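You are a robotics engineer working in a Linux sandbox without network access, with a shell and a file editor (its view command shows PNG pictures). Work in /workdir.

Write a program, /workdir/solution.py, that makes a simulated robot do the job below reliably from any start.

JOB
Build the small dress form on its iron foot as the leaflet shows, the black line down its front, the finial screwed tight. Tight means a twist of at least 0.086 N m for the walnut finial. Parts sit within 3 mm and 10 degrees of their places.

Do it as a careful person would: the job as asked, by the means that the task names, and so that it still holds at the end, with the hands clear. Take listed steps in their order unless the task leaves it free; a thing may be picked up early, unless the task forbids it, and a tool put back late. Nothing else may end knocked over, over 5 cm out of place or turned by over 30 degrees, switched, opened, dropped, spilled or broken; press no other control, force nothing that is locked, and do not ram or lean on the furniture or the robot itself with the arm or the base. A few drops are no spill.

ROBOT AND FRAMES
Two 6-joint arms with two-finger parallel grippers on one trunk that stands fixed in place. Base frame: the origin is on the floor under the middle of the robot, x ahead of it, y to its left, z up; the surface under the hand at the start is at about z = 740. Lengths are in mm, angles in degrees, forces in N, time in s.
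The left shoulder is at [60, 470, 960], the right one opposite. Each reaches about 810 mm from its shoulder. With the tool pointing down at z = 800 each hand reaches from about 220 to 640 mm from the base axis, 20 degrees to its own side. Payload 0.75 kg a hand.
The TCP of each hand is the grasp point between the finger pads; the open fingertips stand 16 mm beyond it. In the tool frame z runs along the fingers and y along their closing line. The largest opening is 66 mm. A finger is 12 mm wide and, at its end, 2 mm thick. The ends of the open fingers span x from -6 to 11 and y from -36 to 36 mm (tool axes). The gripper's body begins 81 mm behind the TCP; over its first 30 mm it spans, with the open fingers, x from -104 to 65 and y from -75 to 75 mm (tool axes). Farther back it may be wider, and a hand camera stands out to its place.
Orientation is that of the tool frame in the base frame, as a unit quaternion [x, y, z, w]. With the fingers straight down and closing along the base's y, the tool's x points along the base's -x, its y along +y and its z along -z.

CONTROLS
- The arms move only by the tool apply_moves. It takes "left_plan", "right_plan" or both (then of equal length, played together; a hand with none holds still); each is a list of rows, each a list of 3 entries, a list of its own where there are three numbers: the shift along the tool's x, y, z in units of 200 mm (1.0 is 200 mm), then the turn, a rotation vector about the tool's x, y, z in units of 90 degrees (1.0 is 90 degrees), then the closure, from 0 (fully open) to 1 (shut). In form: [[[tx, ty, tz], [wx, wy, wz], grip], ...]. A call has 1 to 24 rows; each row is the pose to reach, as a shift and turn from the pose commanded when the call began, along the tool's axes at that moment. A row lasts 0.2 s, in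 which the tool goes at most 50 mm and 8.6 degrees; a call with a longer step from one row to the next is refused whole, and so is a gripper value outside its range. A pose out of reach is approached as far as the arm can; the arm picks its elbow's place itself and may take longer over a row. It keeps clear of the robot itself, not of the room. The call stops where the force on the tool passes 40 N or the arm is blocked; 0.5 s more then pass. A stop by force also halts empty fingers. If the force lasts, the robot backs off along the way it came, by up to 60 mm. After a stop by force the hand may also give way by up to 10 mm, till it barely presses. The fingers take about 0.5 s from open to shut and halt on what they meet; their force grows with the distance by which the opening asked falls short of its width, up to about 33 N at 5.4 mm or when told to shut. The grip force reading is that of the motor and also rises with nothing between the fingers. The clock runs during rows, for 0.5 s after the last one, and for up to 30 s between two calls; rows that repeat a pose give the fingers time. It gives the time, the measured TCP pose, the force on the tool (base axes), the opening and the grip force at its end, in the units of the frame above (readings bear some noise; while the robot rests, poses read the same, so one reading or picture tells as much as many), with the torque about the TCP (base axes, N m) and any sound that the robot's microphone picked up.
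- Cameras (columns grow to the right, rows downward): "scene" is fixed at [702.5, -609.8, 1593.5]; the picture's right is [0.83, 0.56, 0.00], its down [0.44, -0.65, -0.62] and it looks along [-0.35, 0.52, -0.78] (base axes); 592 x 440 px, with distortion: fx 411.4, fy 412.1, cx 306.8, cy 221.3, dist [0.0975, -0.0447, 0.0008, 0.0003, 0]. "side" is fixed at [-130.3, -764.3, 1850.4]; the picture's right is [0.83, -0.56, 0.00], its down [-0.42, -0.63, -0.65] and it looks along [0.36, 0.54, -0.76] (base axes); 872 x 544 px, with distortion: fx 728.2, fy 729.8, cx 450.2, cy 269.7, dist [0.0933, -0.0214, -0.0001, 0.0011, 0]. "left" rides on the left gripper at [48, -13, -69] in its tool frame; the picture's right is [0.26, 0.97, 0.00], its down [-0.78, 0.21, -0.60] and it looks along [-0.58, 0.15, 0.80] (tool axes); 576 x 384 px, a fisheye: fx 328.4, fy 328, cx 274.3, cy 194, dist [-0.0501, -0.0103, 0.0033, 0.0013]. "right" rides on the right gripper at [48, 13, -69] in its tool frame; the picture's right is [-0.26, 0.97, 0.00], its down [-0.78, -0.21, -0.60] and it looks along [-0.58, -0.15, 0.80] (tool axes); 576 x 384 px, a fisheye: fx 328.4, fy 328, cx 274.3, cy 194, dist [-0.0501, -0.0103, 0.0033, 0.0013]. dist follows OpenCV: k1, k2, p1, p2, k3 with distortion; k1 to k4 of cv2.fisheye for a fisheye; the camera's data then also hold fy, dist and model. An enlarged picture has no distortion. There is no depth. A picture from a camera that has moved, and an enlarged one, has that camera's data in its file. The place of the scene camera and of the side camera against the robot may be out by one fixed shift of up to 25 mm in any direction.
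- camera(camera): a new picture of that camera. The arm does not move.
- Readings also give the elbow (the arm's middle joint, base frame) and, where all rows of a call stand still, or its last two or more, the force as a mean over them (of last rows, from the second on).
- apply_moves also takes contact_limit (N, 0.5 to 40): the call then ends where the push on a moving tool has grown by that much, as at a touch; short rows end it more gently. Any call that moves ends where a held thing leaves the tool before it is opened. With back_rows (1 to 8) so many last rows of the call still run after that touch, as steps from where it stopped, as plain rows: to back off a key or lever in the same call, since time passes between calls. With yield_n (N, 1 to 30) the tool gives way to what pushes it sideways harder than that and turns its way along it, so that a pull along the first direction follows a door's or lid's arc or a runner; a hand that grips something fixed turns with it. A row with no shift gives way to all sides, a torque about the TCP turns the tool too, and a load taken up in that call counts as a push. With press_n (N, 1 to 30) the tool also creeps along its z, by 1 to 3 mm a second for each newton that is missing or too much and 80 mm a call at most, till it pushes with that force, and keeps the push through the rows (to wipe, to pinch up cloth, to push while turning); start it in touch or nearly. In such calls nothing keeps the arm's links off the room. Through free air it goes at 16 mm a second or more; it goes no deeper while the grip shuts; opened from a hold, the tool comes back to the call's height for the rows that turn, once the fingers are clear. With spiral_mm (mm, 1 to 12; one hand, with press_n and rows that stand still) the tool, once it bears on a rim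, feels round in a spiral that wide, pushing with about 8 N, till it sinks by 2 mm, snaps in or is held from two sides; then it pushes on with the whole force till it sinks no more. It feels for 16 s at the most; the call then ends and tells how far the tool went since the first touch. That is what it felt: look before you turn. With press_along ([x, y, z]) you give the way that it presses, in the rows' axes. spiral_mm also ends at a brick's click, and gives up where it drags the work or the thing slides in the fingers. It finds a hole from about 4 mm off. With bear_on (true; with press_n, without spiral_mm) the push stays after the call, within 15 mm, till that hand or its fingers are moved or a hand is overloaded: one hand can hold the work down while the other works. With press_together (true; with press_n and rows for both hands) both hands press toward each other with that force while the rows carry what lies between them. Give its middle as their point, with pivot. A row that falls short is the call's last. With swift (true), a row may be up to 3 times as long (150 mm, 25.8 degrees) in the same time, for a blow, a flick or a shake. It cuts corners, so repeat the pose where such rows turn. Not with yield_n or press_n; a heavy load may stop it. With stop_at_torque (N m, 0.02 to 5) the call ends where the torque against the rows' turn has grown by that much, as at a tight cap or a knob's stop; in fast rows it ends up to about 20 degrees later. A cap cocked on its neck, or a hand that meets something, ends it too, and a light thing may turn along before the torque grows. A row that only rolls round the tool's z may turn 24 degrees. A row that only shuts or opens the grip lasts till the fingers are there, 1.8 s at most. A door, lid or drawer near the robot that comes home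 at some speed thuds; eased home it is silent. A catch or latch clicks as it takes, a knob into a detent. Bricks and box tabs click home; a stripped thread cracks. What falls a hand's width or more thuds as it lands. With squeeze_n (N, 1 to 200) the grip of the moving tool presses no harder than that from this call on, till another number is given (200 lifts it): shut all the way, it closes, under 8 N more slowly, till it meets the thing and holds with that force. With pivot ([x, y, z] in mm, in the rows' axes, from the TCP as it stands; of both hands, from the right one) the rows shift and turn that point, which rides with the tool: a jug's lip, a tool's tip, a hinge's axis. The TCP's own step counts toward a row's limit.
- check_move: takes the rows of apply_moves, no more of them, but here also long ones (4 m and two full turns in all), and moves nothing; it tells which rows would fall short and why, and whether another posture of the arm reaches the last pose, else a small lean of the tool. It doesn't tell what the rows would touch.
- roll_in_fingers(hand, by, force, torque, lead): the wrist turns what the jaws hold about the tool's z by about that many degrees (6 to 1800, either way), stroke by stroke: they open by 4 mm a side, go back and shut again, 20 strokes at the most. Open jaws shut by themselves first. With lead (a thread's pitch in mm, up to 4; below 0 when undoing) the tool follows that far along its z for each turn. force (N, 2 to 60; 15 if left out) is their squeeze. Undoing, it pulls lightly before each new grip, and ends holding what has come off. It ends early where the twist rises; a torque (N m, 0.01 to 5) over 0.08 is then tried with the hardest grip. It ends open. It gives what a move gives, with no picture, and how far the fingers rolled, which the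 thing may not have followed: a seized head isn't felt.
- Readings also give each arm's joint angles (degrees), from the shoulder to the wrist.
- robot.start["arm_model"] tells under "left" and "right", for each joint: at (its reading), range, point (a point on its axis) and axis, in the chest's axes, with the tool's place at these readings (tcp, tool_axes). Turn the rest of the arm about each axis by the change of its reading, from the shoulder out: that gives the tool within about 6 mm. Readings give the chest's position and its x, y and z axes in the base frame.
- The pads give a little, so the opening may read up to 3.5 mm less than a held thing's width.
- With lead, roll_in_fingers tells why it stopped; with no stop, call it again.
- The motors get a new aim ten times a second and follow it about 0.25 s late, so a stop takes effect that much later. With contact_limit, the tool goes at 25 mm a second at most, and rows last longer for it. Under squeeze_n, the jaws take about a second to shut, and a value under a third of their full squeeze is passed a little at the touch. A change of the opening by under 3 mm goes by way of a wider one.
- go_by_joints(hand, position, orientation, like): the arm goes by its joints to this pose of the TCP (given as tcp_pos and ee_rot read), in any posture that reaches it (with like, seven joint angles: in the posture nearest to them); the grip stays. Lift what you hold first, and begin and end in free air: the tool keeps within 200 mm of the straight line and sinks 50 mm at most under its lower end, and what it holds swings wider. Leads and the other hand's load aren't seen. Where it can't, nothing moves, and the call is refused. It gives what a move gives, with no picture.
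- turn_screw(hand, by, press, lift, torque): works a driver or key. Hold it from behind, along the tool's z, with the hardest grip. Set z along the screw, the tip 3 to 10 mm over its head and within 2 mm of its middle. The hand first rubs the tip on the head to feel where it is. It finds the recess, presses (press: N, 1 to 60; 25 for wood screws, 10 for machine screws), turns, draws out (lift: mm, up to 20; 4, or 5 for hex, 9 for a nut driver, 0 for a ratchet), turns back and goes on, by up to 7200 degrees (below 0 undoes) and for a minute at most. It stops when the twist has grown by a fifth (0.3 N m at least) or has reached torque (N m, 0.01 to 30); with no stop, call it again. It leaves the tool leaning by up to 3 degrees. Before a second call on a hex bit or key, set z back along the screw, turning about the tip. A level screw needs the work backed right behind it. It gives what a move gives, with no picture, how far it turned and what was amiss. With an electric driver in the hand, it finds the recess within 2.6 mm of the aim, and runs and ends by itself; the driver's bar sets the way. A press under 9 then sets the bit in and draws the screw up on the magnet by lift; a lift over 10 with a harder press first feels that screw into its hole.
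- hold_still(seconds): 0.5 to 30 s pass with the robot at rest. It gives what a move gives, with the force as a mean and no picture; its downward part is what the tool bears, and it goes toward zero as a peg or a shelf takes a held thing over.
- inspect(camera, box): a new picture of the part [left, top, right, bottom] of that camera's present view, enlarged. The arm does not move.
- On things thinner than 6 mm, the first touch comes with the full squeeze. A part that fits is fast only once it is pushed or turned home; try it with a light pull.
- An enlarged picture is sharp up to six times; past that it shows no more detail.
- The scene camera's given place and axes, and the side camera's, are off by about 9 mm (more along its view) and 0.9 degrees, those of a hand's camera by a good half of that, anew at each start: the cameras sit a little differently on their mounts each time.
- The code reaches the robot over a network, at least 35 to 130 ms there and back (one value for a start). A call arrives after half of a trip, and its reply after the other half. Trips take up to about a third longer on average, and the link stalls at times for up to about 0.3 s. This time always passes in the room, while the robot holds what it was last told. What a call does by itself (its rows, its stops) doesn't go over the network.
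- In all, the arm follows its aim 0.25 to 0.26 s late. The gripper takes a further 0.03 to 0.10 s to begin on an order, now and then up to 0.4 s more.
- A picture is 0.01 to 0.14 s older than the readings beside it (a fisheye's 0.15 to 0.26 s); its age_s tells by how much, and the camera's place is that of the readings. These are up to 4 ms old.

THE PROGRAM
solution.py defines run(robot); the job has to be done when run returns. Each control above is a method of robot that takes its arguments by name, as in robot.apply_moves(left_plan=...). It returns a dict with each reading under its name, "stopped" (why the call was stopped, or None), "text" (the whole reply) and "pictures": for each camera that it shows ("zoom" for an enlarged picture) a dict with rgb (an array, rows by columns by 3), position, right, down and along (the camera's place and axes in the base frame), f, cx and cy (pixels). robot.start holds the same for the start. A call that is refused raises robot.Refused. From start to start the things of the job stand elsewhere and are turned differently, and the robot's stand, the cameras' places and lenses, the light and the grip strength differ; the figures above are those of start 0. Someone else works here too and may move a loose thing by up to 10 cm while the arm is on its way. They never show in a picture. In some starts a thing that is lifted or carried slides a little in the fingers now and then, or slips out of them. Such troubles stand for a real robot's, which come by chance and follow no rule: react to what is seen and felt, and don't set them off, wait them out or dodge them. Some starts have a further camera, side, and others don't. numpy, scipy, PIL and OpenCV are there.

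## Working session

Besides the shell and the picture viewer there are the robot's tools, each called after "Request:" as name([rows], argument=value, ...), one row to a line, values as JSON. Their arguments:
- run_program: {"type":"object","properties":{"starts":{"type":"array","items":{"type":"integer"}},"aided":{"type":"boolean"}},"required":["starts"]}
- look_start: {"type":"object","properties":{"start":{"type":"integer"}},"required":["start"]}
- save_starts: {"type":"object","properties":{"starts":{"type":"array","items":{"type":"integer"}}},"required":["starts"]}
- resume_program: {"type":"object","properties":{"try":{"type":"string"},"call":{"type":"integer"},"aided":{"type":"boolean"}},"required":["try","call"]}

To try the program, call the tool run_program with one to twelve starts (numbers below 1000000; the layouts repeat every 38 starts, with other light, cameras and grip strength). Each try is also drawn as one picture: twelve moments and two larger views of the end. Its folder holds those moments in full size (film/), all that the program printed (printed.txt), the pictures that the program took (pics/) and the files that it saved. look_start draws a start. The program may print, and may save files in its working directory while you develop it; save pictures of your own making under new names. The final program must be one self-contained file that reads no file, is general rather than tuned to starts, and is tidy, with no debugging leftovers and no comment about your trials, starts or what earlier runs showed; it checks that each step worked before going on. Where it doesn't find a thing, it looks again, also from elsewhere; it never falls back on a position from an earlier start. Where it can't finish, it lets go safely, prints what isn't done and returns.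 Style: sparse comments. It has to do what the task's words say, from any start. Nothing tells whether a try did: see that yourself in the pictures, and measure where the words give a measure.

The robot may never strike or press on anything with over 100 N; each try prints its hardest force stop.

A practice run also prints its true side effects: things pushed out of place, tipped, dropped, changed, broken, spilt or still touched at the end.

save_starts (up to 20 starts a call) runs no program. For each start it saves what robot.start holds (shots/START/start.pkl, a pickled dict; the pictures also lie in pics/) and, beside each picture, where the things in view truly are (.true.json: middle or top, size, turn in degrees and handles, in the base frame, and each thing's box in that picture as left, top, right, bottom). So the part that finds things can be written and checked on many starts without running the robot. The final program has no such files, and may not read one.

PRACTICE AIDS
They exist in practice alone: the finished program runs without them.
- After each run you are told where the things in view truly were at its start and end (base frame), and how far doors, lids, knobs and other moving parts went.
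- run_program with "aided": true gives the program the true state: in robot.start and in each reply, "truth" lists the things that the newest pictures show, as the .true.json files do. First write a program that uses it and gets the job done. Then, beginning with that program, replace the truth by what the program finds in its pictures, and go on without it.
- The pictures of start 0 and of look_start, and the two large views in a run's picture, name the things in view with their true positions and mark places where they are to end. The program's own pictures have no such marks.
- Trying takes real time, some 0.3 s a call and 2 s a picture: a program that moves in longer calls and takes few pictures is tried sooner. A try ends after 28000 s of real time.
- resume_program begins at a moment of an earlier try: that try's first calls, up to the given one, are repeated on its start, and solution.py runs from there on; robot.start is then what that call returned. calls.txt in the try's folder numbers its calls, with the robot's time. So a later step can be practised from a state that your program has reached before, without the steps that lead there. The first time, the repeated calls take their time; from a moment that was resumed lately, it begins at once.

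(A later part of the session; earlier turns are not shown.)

```bash
cd /workdir; ls; ls dev src; wc -l src/*; cat dev/t_mock.py | head -150; cat dev/mock.sh
```

```text
__pycache__
dev
pics
runs
shots
solution.py
src
start0
dev:
a_geom.py
base0.py
build.py
common.py
e1.py
e2.py
e3.py
ed.py
hooks.py
kin.py
lg.sh
lib.py
mock.sh
mont.py
mounts013.pkl
mv.py
mv2.py
sf.pkl
shapefit.py
t_look.py
t_mock.py
t_plan.py
t_scan.py
t_survey.py
t_tips.py
t_tips2.py
t_tips3.py
w.py
x1.py
x2.py
x3.py
x4.py

src:
a_geom.py
b_parts.py
c_vision.py
d_arm.py
e_bench.py
f_plan.py
g_job.py
  181 src/a_geom.py
  120 src/b_parts.py
  250 src/c_vision.py
  164 src/d_arm.py
  308 src/e_bench.py
  347 src/f_plan.py
  533 src/g_job.py
 1903 total
import sys; sys.path.insert(0,'/workdir/dev')
from t_plan import *
import traceback,types
V='-v' in sys.argv; SLIP=float(os.environ.get('SLIP',0)); SHUF='-r' in sys.argv
class Mock:
    Refused=KeyError
    def __init__(s,j,rng):
        s.j,s.rng,s.t=j,rng,0; s.T={p:p.pose for p in j.kit}; s.a={a.side:dict(arm=a,q=PARK.copy(),m=PARK.copy(),w=66.,held=None) for a in j.arms}; s.notes=[]; s.turned=0
    def reply(s,stop=None):
        r={'stopped':stop,'text':'','time':s.t}
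        for k,a in s.a.items():
            T=a['arm'].fk(a['m'])
            if a['held']: T=raised(T,max(0,s.floor(a['held'][0],T@a['held'][1])))
            v=np.radians(turn_of(T)); r[k+'_tcp_pos']=T[:3,3]; r[k+'_ee_rot']=[*(unit(v)*math.sin(norm(v)/2)),math.cos(norm(v)/2)]; r[k+'_width']=a['w']; r[k+'_wrist_torque']=[0,0,.03+np.clip((s.turned-2100)*.004,0,.2)]
        return r
    def floor(s,p,T):
        k=s.j.kit.index(p); lo=s.j.kit[k-1]
        if k and across(T[:3,3],s.T[lo][:3,3])<6: return s.T[lo][2,3]+lo.height-T[2,3]
        return (749 if s.j.bench.on_board(T[:3,3])>8 else 740)-apply(T,p.corners)[:,2].min()
    def snap(s,p,T):
        lo=s.T[s.j.kit[s.j.kit.index(p)-1]]
        return moved(T,(lo-T)[:3,3]*[1,1,0]) if T[2,3]>760 and tilt_of(T)<5 else T
    def scatter(s,p,c,tumble):
        for _ in range(200):
            x=np.r_[c[:2]+s.rng.uniform(-70,70,2),749]
            if s.j.bench.on_board(x)>25 and all(across(x,T[:3,3])>p.radius+o.half.max()+5 for o,T in s.T.items() if o is not p): break
        A=p.attitudes(tumble) if tumble else p.attitudes()[:1]; s.T[p]=moved(spin(s.rng.uniform(0,360))@A[s.rng.integers(len(A))],x)
    def apply_moves(s,**k):
        side=[x for x in k if x.endswith('_plan')][0][:-5]; rows=k[side+'_plan']; a=s.a[side]; T0=P=a['arm'].fk(a['q']); assert len(rows)<=24; stop=None
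        for t,w,g in rows:
            T=T0@pose(np.array(t)*200,np.array(w)*90); d,r=gap(P,T); assert norm(d)<50 and (norm(r)<8.6 or norm(d)<.01 and norm(r)<24),(d,r); P=T
            q=a['arm'].ik(T); a['m']=a['m'].clip(q-PLAY,q+PLAY)
        while a['held'] and a['held'][0].name!='foot' and 0.1<s.floor(a['held'][0],a['arm'].fk(a['m'])@a['held'][1])<25: a['m']=a['m']-[0,.02,0,0,0,0]
        a['q']=a['arm'].ik(T); T=a['arm'].fk(a['m']); s.t+=.2*len(rows)+.7; want=66*(1-g)
        if a['held']:
            p,G=a['held']; s.turned+=(p.name=='finial' and a['arm'].load is None)*rows[-1][1][2]*90; U=T@G; U=placed(levelled(U),UP*25,apply(U,UP*25)*[1,1,0]+UP*774) if p.name=='foot' else U; U=s.T[p]=raised(U,max(0,s.floor(p,U)))
            if want>a['w']: a['held']=None; U=levelled(U) if tilt_of(U)<25 else U; s.T[p]=s.snap(p,raised(U,s.floor(p,U))); a['w']=want
            elif s.floor(p,U)<-20 and s.rng.random()<SLIP:
                a['held']=None; a['w']=0; stop='dropped'; s.scatter(p,U[:3,3],s.rng.random()<.6); s.notes.append('drop:%s/%d'%(p.name,tilt_of(s.T[p])))
            elif s.floor(p,U)<-20 and s.rng.random()<SLIP: a['held']=p,pose(s.rng.normal(0,2,3)*[1,0,1],(0,s.rng.normal(0,6),0))@G
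        else:
            if g==1 and a['w']>1:
                for p,U in s.T.items():
                    if p.distance(apply(inv(U)@T,[PAD+[0,0,5]]))[0]<1.5: a['held']=p,inv(T)@U; want=26
            a['w']=want
        return s.reply(stop)
    def go_by_joints(s,hand,position,orientation,like):
        *x,w=orientation; a=s.a[hand]; a['q']=a['arm'].ik(pose(position,unit(np.array(x))*2*math.degrees(math.atan2(norm(np.array(x)),w)))); a['m']=a['q']; return s.reply()
def trial(seed):
    rng=np.random.default_rng(seed); j=world(seed%20)
    if SHUF:
        loose=[p for p in j.kit[1:] if tilt_of(p.pose)<1]
        for grp in ([p for p in loose if p.round],[p for p in loose if not p.round]):
            for p,x in zip(grp,rng.permutation([p.pose[:3,3] for p in grp])): p.pose=pose(x,(0,0,rng.uniform(0,360)))
    m=Mock(j,rng); j.robot=m
    for a in j.arms: a.robot=m; a.reset(PARK); a.camera.take=lambda *a:None
    def look(camera,part,T,radius=14,*a,**k):
        U=m.T[part]
        if not part.keyed: U=U@spin(-yaw_of(inv(T)@U))
        return None,(types.SimpleNamespace(pose=U,quality=.9,share=1) if norm(gap(T,U)[0])<radius+6 and norm(gap(T,U)[1])<40 else None)
    def hunt(parts,near=None):
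        if near is not None: j.hover_view(near)
        for p in parts: p.pose=m.T[p]
    j.look_at,j.hunt,j.survey=look,hunt,lambda:None; j.bench.note=lambda v,p,f:setattr(p,'pose',f.pose)
    j.bench.spot=lambda v,p,*a,**k:types.SimpleNamespace(pose=m.T[p])
    def trace(*a):
        if V: print('%.0f'%m.t,*a)
        if a[0]=='TROUBLE' and 'dropped' not in str(a[1]): m.notes.append(str(a[1])[:48])
    lib.trace=trace; lib.watch=lib.checkpoint=lib._looked=lambda *a:None
    if SLIP: p=j.kit[rng.integers(1,13)]; m.scatter(p,p.centre,False)
    try: j.work()
    except Exception: print(traceback.format_exc()[-700:])
    print(seed,'built',j.built,j.tight,'t %.0f'%m.t,'; '.join(dict.fromkeys(m.notes)),flush=True)
if __name__=='__main__':
  for x in sys.argv[1:]:
    if x[0]!='-': trial(int(x))
#!/bin/bash
# usage: mock.sh first last [flags]
a=$1; b=$2; shift 2; m=$(( (a+b)/2 ))
timeout 550 python3 /workdir/dev/t_mock.py "$@" $(seq $a $m) > /tmp/a.txt 2>&1 &
timeout 550 python3 /workdir/dev/t_mock.py "$@" $(seq $((m+1)) $b) > /tmp/b.txt 2>&1; wait
cat /tmp/a.txt /tmp/b.txt | cut -c1-260
```

```bash
cd /workdir; sed -i 's/SimpleNamespace(pose=U,quality=.9,share=1)/SimpleNamespace(pose=U,quality=.9,share=1,afloat=0)/; s/SimpleNamespace(pose=m.T\[p\])/SimpleNamespace(pose=m.T[p],quality=.9,share=1,afloat=0)/' dev/t_mock.py; (dev/mock.sh 0 19 | head -30) > /tmp/mock.out 2>&1 & cat src/g_job.py
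```

```text
# ---------------------------------------------------------------- the job

SHOULDER, WRIST = np.array([0, 1, 0, 0, 0, 0]), np.array([0, 0, 0, 1, 1, 1])
FINIAL_HOLD, STROKE, TIGHT = (1.0, 0.0, 22.5), (-160, 130), 0.086
UNTWIST = 45  # Tightening turns every key to the end of its play; this much brings the black line straight again.
MOST_STEPS, MOST_SETBACKS, MOST_STROKES = 100, 20, 12


class Job:
    def __init__(self, robot):
        self.robot = robot
        self.arms = [Arm(robot, "left"), Arm(robot, "right")]
        self.fixed = [Camera(robot, name) for name in ("scene", "side") if name in robot.start["pictures"]]
        self.bench = Bench(self.arms)
        self.plan = Planner(self.bench)
        self.kit = self.bench.kit
        self.built, self.thread_end, self.made_room = 1, None, set()
        self.measured = self.centred = self.tight = False

    def go(self, arm, target):
        """Takes an arm to a posture, or its tool to a pose."""
        q = arm.solve(target) if target is not None and target.ndim == 2 else target
        if q is None:
            raise Trouble(f"a pose is out of the {arm.side} arm's reach")
        arm.travel(self.plan.route(arm, q))

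    def park(self, arm):
        if np.abs(arm.aim - PARK)[:3].max() > 10:
            self.go(arm, np.r_[PARK[:5], arm.aim[5].clip(-60, 60)])

    # ------------------------------------------------------------ looking

    def survey(self):
        bench = self.bench
        for arm in self.arms:
            arm.reset(PARK)
        fits = []
        for camera in self.fixed:
            fits = fits or [fit for _, fit in bench.scan(camera.take((450, 0, bench.table), 650), self.kit[:1])]
        middle, views = best(fits).pose[1, 3] if fits else 0, []
        for arm, side in zip(self.arms, (1, -1)):
            for x, y, roll in ((380, 330, -40), (530, 300, 20), (510, 60, 80), (390, 80, 140)):
                point = np.array([x, middle + side * y, bench.table])
                q = self.plan.gaze(arm, point, 390, -side * roll)
                if q is not None:
                    arm.travel([q])
                    views.append(arm.camera.take(point, 235))
            arm.travel([np.r_[PARK[:5], arm.aim[5].clip(-60, 60)]])
        bench.digest(views)
        bench.find_leaflet(self.fixed)
        self.hunt(bench.missing())

    def hunt(self, parts, near=None):
        """Looks until those parts are found: round the given point, then from every camera all over the board."""
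        bench = self.bench
        spots = list(apply(bench.board.pose, [(x, y, 0) for y in (-360, -120, 120, 360) for x in (-110, 110)]))
        looks = [(camera, spot) for camera in (*self.fixed, None) for spot in spots]
        if near is not None:
            looks.sort(key=lambda look: norm(look[1] - near) + 200 * (look[0] is None))
            looks = [(camera, near) for camera in (None, *self.fixed)] + looks
        for camera, spot in looks:
            if all(part.pose is not None for part in parts):
                return
            view = camera.take(spot, 175) if camera else self.hover_view(spot)
            if view:
                hits = bench.scan(view, bench.missing(), 250)
                if near is not None and all(fit.quality < SURE for _, fit in hits):
                    hits += bench.scan(view, parts, 250, tumbled=True)
                sought = bench.missing()
                bench.adopt([(view, *hit) for hit in hits], 3 if near is None else 8)
                for part in sought:
                    if part.pose is not None and tilt_of(part.pose) > 0.1:
                        self.examine(part)
        for part in parts:
            part.missed_at = None

    def examine(self, part):
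        """A second, closer look at a part that does not seem to stand plainly on the board."""
        centre = part.centre
        view = self.hover_view(centre, 200, part.radius + 30)
        guesses = [part.pose] + [placed(T, part.middle, centre) for T in part.attitudes(True)]
        fit = self.bench.spot(view, part, guesses, 25, (10, 10, 15, 8, 8, 10))
        trace("examine", _looked(self, (view, fit), view and view.camera, part, part.pose))
        if fit:
            self.bench.note(view, part, fit)
        elif view:
            self.refute(part)

    def hover_view(self, point, distance=330, radius=180):
        arm = min(self.arms, key=lambda a: norm(a.shoulder - point))
        self.park(self.plan.other(arm))
        q = self.plan.gaze(arm, point, distance, aside=30)
        if q is None:
            return None
        arm.closure = 0.0
        self.go(arm, q)
        return arm.camera.take(point, radius)

    def look_at(self, camera, part, T, radius=14, doubt=(6, 6, 6, 5, 5, 10), blockers=()):
        """A close look at a part that should be near pose T: the view and the fit, if any."""
        view = camera.take(apply(T, part.middle), part.radius + radius + 4)
        yaws = range(0, 360, 15) if part.keyed and part.round else (0, 12, -12, 180) if part.keyed else (0,)
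        return view, self.bench.spot(view, part, [T @ spin(yaw) for yaw in yaws], radius, doubt, blockers)

    def check_load(self, arm):
        """Measures how the held part sits in the fingers."""
        if arm.width < 5:
            raise Trouble(f"the {arm.load.name} is not in the fingers")
        tilt = 0.1 if arm.load.name == "finial" else 3  # It is too like a ball to show a tilt.
        fit = (self.look_at(arm.camera, arm.load, arm.load_pose, 9, (3, 3, 3, tilt, tilt, 2 * tilt))[1]
               or self.look_at(arm.camera, arm.load, arm.load_pose, 22, [10] * 3 + [3 * tilt] * 3)[1])
        if fit:
            arm.grip = inv(fit.pose) @ arm.tool
        return fit

    # ------------------------------------------------------------ handling

    def close_on(self, arm, part, grip):
        """Looks at a part from just above it, goes down and shuts the fingers on it."""
        self.park(self.plan.other(arm))
        arm.closure = 0.0
        self.go(arm, backed(part.pose @ grip.pose, STANDOFF))
        planned = part.pose
        view, fit = self.look_at(arm.camera, part, planned)
        if not fit:
            self.refute(part)
            raise Trouble(f"the {part.name} is not where it was")
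        self.bench.note(view, part, fit)
        trace("afloat", part.name, fit.afloat)
        if part.round:
            grip.pose = spin(-turn_of(inv(planned) @ part.pose)[2]) @ grip.pose
        tool = part.pose @ grip.pose
        if (norm(gap(planned, part.pose)[0]) > 8 or norm(gap(arm.tool, tool)[1]) > 8) \
                and self.plan.reaches(arm, part.pose, grip, self.bench.standing(part)) is None:
            raise Trouble(f"the {part.name} lies differently")
        arm.closure = 1 - grip.opening / OPENING
        arm.glide(backed(tool, 26), 20)
        arm.learn()
        arm.glide(tool, 9)
        arm.learn()
        if norm(gap(arm.tool, tool)[0] * [1, 1, 1.5]) > 2:
            arm.glide(tool)
        arm.shut()
        arm.aim = arm.joints

    def lose(self, part, near):
        self.bench.forget(part)
        part.last_seen = np.r_[near[:2], self.bench.table]

    def refute(self, part):
        part.missed_at = part.centre
        self.lose(part, part.centre if part.last_seen is None else part.last_seen)

    def pick(self, arm, part, grip):
        self.close_on(arm, part, grip)
        held = inv(arm.tool) @ part.pose
        arm.load, arm.grip = part, inv(placed(inv(grip.pose), grip.point, apply(held, grip.point) * [1, 0, 1]))
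        self.lose(part, part.centre)
        if arm.width < 5:
            raise Trouble(f"the fingers missed the {part.name}")
        arm.glide(moved(arm.tool, UP * 35 - heading(arm.aim[0]) * 6), 18, 0)

    def put(self, arm, T):
        self.go(arm, moved(T @ arm.grip, UP * 30 - heading(arm.ik(T @ arm.grip)[0]) * 5))
        planned = arm.grip
        self.check_load(arm)
        if arm.solve(raised(T, 8) @ arm.grip) is None:
            arm.grip = planned
        arm.glide(raised(T, 8) @ arm.grip)
        arm.learn()
        arm.glide(raised(T, -1.5) @ arm.grip, 5)
        self.release(arm, T)

    def release(self, arm, T, clear=STANDOFF):
        part, arm.load = arm.load, None
        part.pose = T
        arm.open(arm.width + 14)
        arm.aim = arm.joints
        arm.glide(backed(arm.tool, clear), 15, 0)
        arm.open()
        arm.learn()

    def relocate(self, part, for_later=False):
        """Brings a part to where the builder can take it, or else makes room for that."""
        plan, wanted = self.plan, part
        move = plan.relocation(part, for_later) or for_later and plan.relocation(part, False)
        if not move:
            spot, size = (plan.dock, 50) if plan.within_reach(part, self.bench.standing(part)) else (part.centre, 70)
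            loose = [p for p in self.kit[self.built:]
                     if p is not part and p.pose is not None and (part, p) not in self.made_room]
            for other in sorted(loose, key=lambda p: across(p.centre, spot)):
                if not move and across(other.centre, spot) < size + other.half.mean():
                    self.made_room.add((wanted, other))
                    part, move = other, plan.relocation(other, True)
        if not move:
            plan.berth = max(plan.berth - 13, 4)
            self.examine(wanted)
            raise Trouble(f"no arm can bring the {wanted.name} within reach")
        self.carry(part, *move)

    def carry(self, part, arm, grip, T):
        planned = grip.pose
        self.pick(arm, part, grip)
        self.put(arm, T @ planned @ inv(grip.pose))

    def slide_foot(self):
        """The foot is too heavy to lift: it is drawn along the board by its boss."""
        foot, plan, arm = self.kit[0], self.plan, self.plan.builder
        grip = plan.hauling_grip()
        self.close_on(arm, foot, grip)
        path = plan.haul(grip)
        self.lose(foot, (foot.centre + plan.site[:3, 3]) / 2)
        arm.follow(path)
        arm.follow([arm.joints])
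        arm.load = foot
        self.release(arm, plan.site)
        view, fit = self.look_at(arm.camera, foot, foot.pose, 25)
        if not fit:
            self.lose(foot, foot.last_seen)
            raise Trouble("the foot did not come along")
        self.bench.note(view, foot, fit)

    # ------------------------------------------------------------ joining

    @property
    def top(self):
        return self.kit[self.built - 1]

    def seat(self):
        return raised(self.top.pose, self.top.height)

    def restack(self, T):
        """Sets the poses of the built parts from that of the top one."""
        upright = levelled(T) if self.top.keyed else self.plan.site
        T = placed(upright, UP * self.top.top, apply(T, UP * self.top.top))
        for k in reversed(range(self.built)):
            self.kit[k].pose = self.plan.site = T
            T = raised(T, -self.kit[k - 1].height)
        self.measured = True

    def see_top(self, roll=None):
        """The pose of the top part as the builder sees it, from where it is or from above with the wrist so rolled."""
        arm, top = self.plan.builder, self.top
        if roll is not None:
            arm.closure = 0.0
            point = top.pose[:3, 3] + UP * (top.top + 40)
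            self.go(arm, hinge("z", bearing(point - arm.shoulder) - roll, point) @ hinge("y", 180))
        _, fit = self.look_at(arm.camera, top, top.pose, 14, (4, 4, 4, 2.5, 2.5, 6))
        return fit.pose if fit and tilt_of(fit.pose) < 20 else None

    def measure_stack(self):
        """The first time, two opposite looks also tell just where the camera sits beside the wrist's axis."""
        arm, top = self.plan.builder, self.top
        self.park(self.plan.other(arm))
        roll = math.copysign(90, arm.aim[5])
        looks = (T for r in (roll, -roll) if (T := self.see_top(r)) is not None)
        seen = list(itertools.islice(looks, 1 if self.centred else 2))
        if not seen:
            self.lose(top, top.centre)
            self.built = max(self.built - 1, 1)
            raise Trouble(f"the {top.name} is not in its place")
        half = (apply(seen[0], UP * top.height) - apply(seen[-1], UP * top.height)) * [0.5, 0.5, 0]
        trace("centred", half)
        arm.camera.mount[:3, 3] += half @ arm.tool[:3, :3]
        self.centred |= len(seen) == 2
        self.restack(moved(seen[-1], half))

    def nudge(self, arm, T, height):
        """The turns of shoulder and wrist that bring the held part to a height over pose T. The other joints have
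        too much friction for small moves."""
        here, steps = arm.load_pose, np.eye(6)[[1, 3, 4, 5]]
        rates = [np.concatenate(gap(here, arm.fk(arm.joints + step) @ inv(arm.grip)))[[0, 1, 2, 5]] for step in steps]
        miss = np.concatenate(gap(here, raised(T, height)))[[0, 1, 2, 5]]
        return np.linalg.solve(np.transpose(rates), miss).clip(-4, 4) @ steps

    def line_up(self, arm, T, entry):
        """Sets the wrist so that lowering the shoulder alone will bring the held part onto the peg."""
        arm.relax()
        arm.follow([arm.aim + self.nudge(arm, T, entry) * WRIST], 0)

    def lower(self, arm, T, height, entry=0.0, stir=0.0):
        """Sinks the held part by the shoulder, the wrist aiming it at the axis at the height of entry.
        Stirring works it down the peg's chamfer."""
        turns = self.nudge(arm, T, entry)
        goal = np.where(SHOULDER, arm.joints + self.nudge(arm, T, height), arm.aim)
        goal = np.where(WRIST, arm.joints + turns, goal)
        circles = [goal + WRIST * (self.nudge(arm, moved(T, stir * heading(a), UP * 0.7 * stir * heading(1.5 * a)[1]),
                                              entry) - turns) for a in range(0, 600, 60) if stir]
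        arm.follow([*np.linspace(arm.aim, goal, 9 if entry and not stir else 4)[1:], *circles, goal], 0)
        trace("lower", height, stir, *gap(T, arm.load_pose))
        return arm.load_pose[2, 3] - T[2, 3]

    def see_past_load(self, arm, T):
        """The fit of the top part near pose T, where it shows beside the held one."""
        return self.look_at(arm.camera, self.top, T, 3, (2, 2, 0.3, 0.3, 0.3, 1),
                            [(arm.load.solids[0], arm.load_pose, 1.0)])[1]

    def has_caught(self, arm, seat):
        """Lifts the finial a little: if the thread has taken it, the ring comes along."""
        before = arm.load_pose
        self.lower(arm, seat, before[2, 3] - seat[2, 3] + 5, 8)
        stayed, came = (self.see_past_load(arm, T @ self.top.pose) for T in (np.eye(4), arm.load_pose @ inv(before)))
        return bool(came) and (not stayed or came.quality > stayed.quality + 0.05)

    def engage(self, arm):
        """Feels the held part onto the peg or stud, with so little force that a miss does no harm."""
        part, top = arm.load, self.top
        entry = 10 if part.name == "finial" else top.top - top.height
        on_stud = part.name in ("ring", "finial")
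        turn = spin(on_stud * (arm.ik(self.seat() @ arm.grip)[5] - arm.aim[5].clip(-90, 90)))
        self.go(arm, raised(self.seat() @ turn, entry + 24) @ arm.grip)
        for dx, dy in ((0, 0), (0, 0), (1.5, 0), (-1.5, 0), (0, 1.5), (0, -1.5)):
            arm.glide(raised(self.seat() @ turn, entry + 12) @ arm.grip, 7)
            arm.learn()
            if not self.check_load(arm) or tilt_of(arm.load_pose) > 20:
                raise Trouble(f"the {part.name} has shifted in the fingers")
            if on_stud and (fit := self.see_past_load(arm, top.pose)):
                top.pose = placed(top.pose, UP * top.top, apply(fit.pose, UP * top.top))
            aim = moved(self.seat() @ turn, (dx, dy, 0))
            if arm.solve(aim @ arm.grip) is None:
                raise Trouble(f"the {part.name} cannot be seated as it is held")
            arm.glide(raised(aim, entry + 4) @ arm.grip, 4, 0)
            self.line_up(arm, aim, entry)
            for depth, stir in ((5, 0), (6, 3), (9, 5)):
                if self.lower(arm, aim, entry - depth, entry, stir) < entry - 3:
                    self.check_load(arm)
                    trace("engaged?", *gap(aim, arm.load_pose))
                    if tilt_of(arm.load_pose) > 6:
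                        break
                    if arm.load_pose[2, 3] - aim[2, 3] < entry - 2.8:
                        return aim
            watch(self, "missed")
            if part.name == "finial" and self.has_caught(arm, aim):
                return aim
            arm.glide(raised(arm.tool, 16))
            arm.learn()
        raise Trouble(f"the {part.name} does not go on")

    def press_home(self, arm, seat):
        if arm.load.name == "ring":
            arm.glide(raised(seat, 4) @ arm.grip, 3, 0)
        self.lower(arm, seat, -1)
        height = self.lower(arm, seat, -9)
        if height < -6:
            raise Trouble(f"nothing bears the {arm.load.name}")
        if height > 1.8:
            self.lower(arm, seat, -16, stir=3)
        arm.relax()
        arm.follow([arm.aim], 0)

    def mount(self, part, grip):
        arm = self.plan.builder
        if part.name == "finial":
            grip.pose = placed(grip.pose, FINIAL_HOLD, (0, 0, 0))
        for _ in range(3):
            self.pick(arm, part, grip)
            if part.name == "neck":
                self.find_socket(arm)
            seat = self.engage(arm)
            if part.name == "finial":
                return self.start_thread(arm, seat)
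            self.press_home(arm, seat)
            self.built += 1
            self.release(arm, seat, 42)
            T = next((T for roll in (None, 90, -90) if (T := self.see_top(roll)) is not None), None)
            trace("SEATED", part.name, *(gap(seat, T) if T is not None else ["NOT SEEN"]))
            if T is not None and T[2, 3] - seat[2, 3] < 3.2 and tilt_of(T) < 5:
                return self.restack(T)
            self.built -= 1
            part.pose = T
            if T is None:
                self.lose(part, seat[:3, 3])
                break
        raise Trouble(f"the {part.name} did not stay in its place")

    def find_socket(self, arm):
        """Shows the underside of the held neck to the other hand's camera, since only its socket tells its front."""
        other, neck = self.plan.other(arm), arm.load
        self.go(arm, self.plan.display(arm))
        T = arm.load_pose
        facing = wrap(bearing(T[:3, 2]) - bearing(T[:3, 3] - other.shoulder))
        for aside in (0, 25, -25):
            self.go(other, self.plan.gaze(other, T[:3, 3], 200, slant=60, azimuth=facing + aside))
            view = other.camera.take(T[:3, 3], 40)
            fit = self.bench.spot(view, neck, [T @ spin(yaw) for yaw in range(0, 360, 10)], 15,
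                                  blockers=[(FINGER, F, 1.0) for F in finger_poses(arm.tool, arm.width)])
            trace("socket", _looked(self, (view, fit), other.camera, neck, T))
            if fit:
                arm.grip = spin(-yaw_of(inv(T) @ fit.pose)) @ arm.grip
                return self.park(other)
        self.park(other)
        raise Trouble("the neck's socket is not to be seen")

    # ------------------------------------------------------------ screwing

    def start_thread(self, arm, seat):
        self.lower(arm, seat, 3, 5)
        arm.relax()
        arm.follow([arm.aim], 0)
        self.built, self.thread_end = self.built + 1, seat[2, 3]
        self.top.pose, arm.load = arm.load_pose, None
        arm.roll(min(120, 160 - arm.command[5]))
        self.screw(arm)

    def regrip(self, arm):
        """Takes the finial with the wrist wound back and its axis on the stud's, since the form tips at a light push.
        Tells how far the finial has yet to go."""
        arm.open(46)
        arm.roll(STROKE[0] - arm.command[5])
        T = self.see_top()
        if T is None:
            raise Trouble("the finial is not between the fingers")
        T = self.top.pose = placed(spin(0), self.top.middle, apply(T, self.top.middle))
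        arm.grip = placed(levelled(inv(T) @ arm.tool, -UP), FINIAL_HOLD, (0, 0, 0))
        for _ in range(2):
            if tilt_of(arm.load_pose) > 1.5 or abs(arm.load_pose[2, 3] - T[2, 3]) > 1.5:
                arm.glide(T @ arm.grip, 8)
                arm.learn()
        self.line_up(arm, T, arm.load_pose[2, 3] - T[2, 3])
        arm.shut()
        if arm.width < 20:
            raise Trouble("the fingers missed the finial")
        return T[2, 3] - self.thread_end

    def run_down(self, arm):
        """Turns the finial until it begins to bear. Tells the twist that the wrist's own friction shows."""
        drags = []
        for _ in range(MOST_STROKES):
            pace = 22 if self.regrip(arm) > 1.3 else 5
            for _ in range(3):
                arm.roll(np.ptp(STROKE) / 3, pace, stop_at_torque=0.06)
                trace("twist %.2f" % arm.twist, arm.motors[5], arm.width)
                if arm.astray or len(drags) > 2 and arm.twist > np.median(drags) + 0.08:
                    return np.median(drags) if len(drags) > 2 else 0.04
                drags.append(arm.twist)
        raise Trouble("the finial's thread does not take")

    def screw(self, arm):
        drag, twists = self.run_down(arm), [0.0] * 3
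        while np.mean(twists[-3:]) < 1.45 * TIGHT and len(twists) < 16:
            arm.roll(2.5)
            twists.append(arm.twist - drag)
        trace("twists", np.array(twists) * 100, drag * 100)
        reached = np.convolve(twists, np.ones(3) / 3).max()
        if reached > TIGHT:
            arm.roll(-UNTWIST, 3)
        arm.open(46)
        self.free_hand(arm)
        T = self.see_top()
        if T is None or T[2, 3] - self.thread_end > 2 or reached < 1.2 * TIGHT:
            raise Trouble("the finial is not tight on the ring")
        self.tight = True

    # ------------------------------------------------------------ the whole

    def step(self):
        plan, foot, part = self.plan, self.kit[0], self.kit[min(self.built, len(self.kit) - 1)]
        if self.bench.leaflet.pose is None:
            self.survey()
        for missing in self.bench.missing():
            if missing in (foot, part) or missing.last_seen is not None:
                self.hunt([missing], missing.last_seen)
            if missing.pose is None and missing in (foot, part):
                raise Trouble(f"the {missing.name} is not to be seen")
            missing.last_seen = None
        if plan.site is None:
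            plan.choose_site()
        if self.built == 1 and (blocker := plan.in_the_way()):
            self.relocate(blocker, for_later=True)
        elif plan.foot_astray():
            self.slide_foot()
        elif not self.measured:
            self.measure_stack()
        elif part is self.top:
            self.screw(plan.builder)
        elif grip := plan.mounting_grip(part, part.pose):
            self.mount(part, grip)
        else:
            self.relocate(part)

    def free_hand(self, arm):
        """After a mishap: gets clear, and lays down what the fingers still hold."""
        arm.relax()
        if arm.astray or arm.closure > 0:
            if not arm.load:
                arm.open(arm.width + 14)
            if arm.solve(backed(arm.tool, 45)) is not None:
                with contextlib.suppress(Trouble):
                    arm.glide(backed(arm.tool, 45))
        if arm.astray:
            arm.reset(arm.joints)
        if arm.load and arm.width < 5:
            self.lose(arm.load, arm.tool[:3, 3])
            arm.load = None
        if arm.load:
            grip = Grip(arm.load.middle, bearing(arm.grip[:3, 1]) - 90, 0, arm.width)
            grip.pose = arm.grip
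            settings = (self.plan.settings(arm, arm.load, [grip], arm.load_pose, upright=u) for u in (True, False))
            for _, T in itertools.chain(*settings):
                return self.put(arm, T)
            raise Trouble(f"there is no place for the {arm.load.name}")

    def work(self):
        """Takes step after step, recovering from mishaps, and tells the last one."""
        setbacks, unsettled = [], False
        for _ in range(MOST_STEPS):
            try:
                for arm in self.arms * unsettled:
                    self.free_hand(arm)
                unsettled = False
                if self.tight or len(setbacks) > MOST_SETBACKS:
                    for arm in self.arms:
                        self.park(arm)
                    break
                checkpoint(self, "step")
                self.step()
            except (Trouble, self.robot.Refused) as trouble:
                trace("TROUBLE", trouble)
                setbacks.append(trouble)
                unsettled, self.measured = True, False
        return setbacks[-1] if setbacks else "too many steps"


def run(robot):
    job = Job(robot)
    reason = job.work()
    if job.tight:
        print("The dress form is built and its finial is tight.")
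    else:
        left = [f"the {part.name} is not on" for part in job.kit[job.built:]] or ["the finial is not tight"]
        print(f"Not done: {', '.join(left)} ({reason}).")
```

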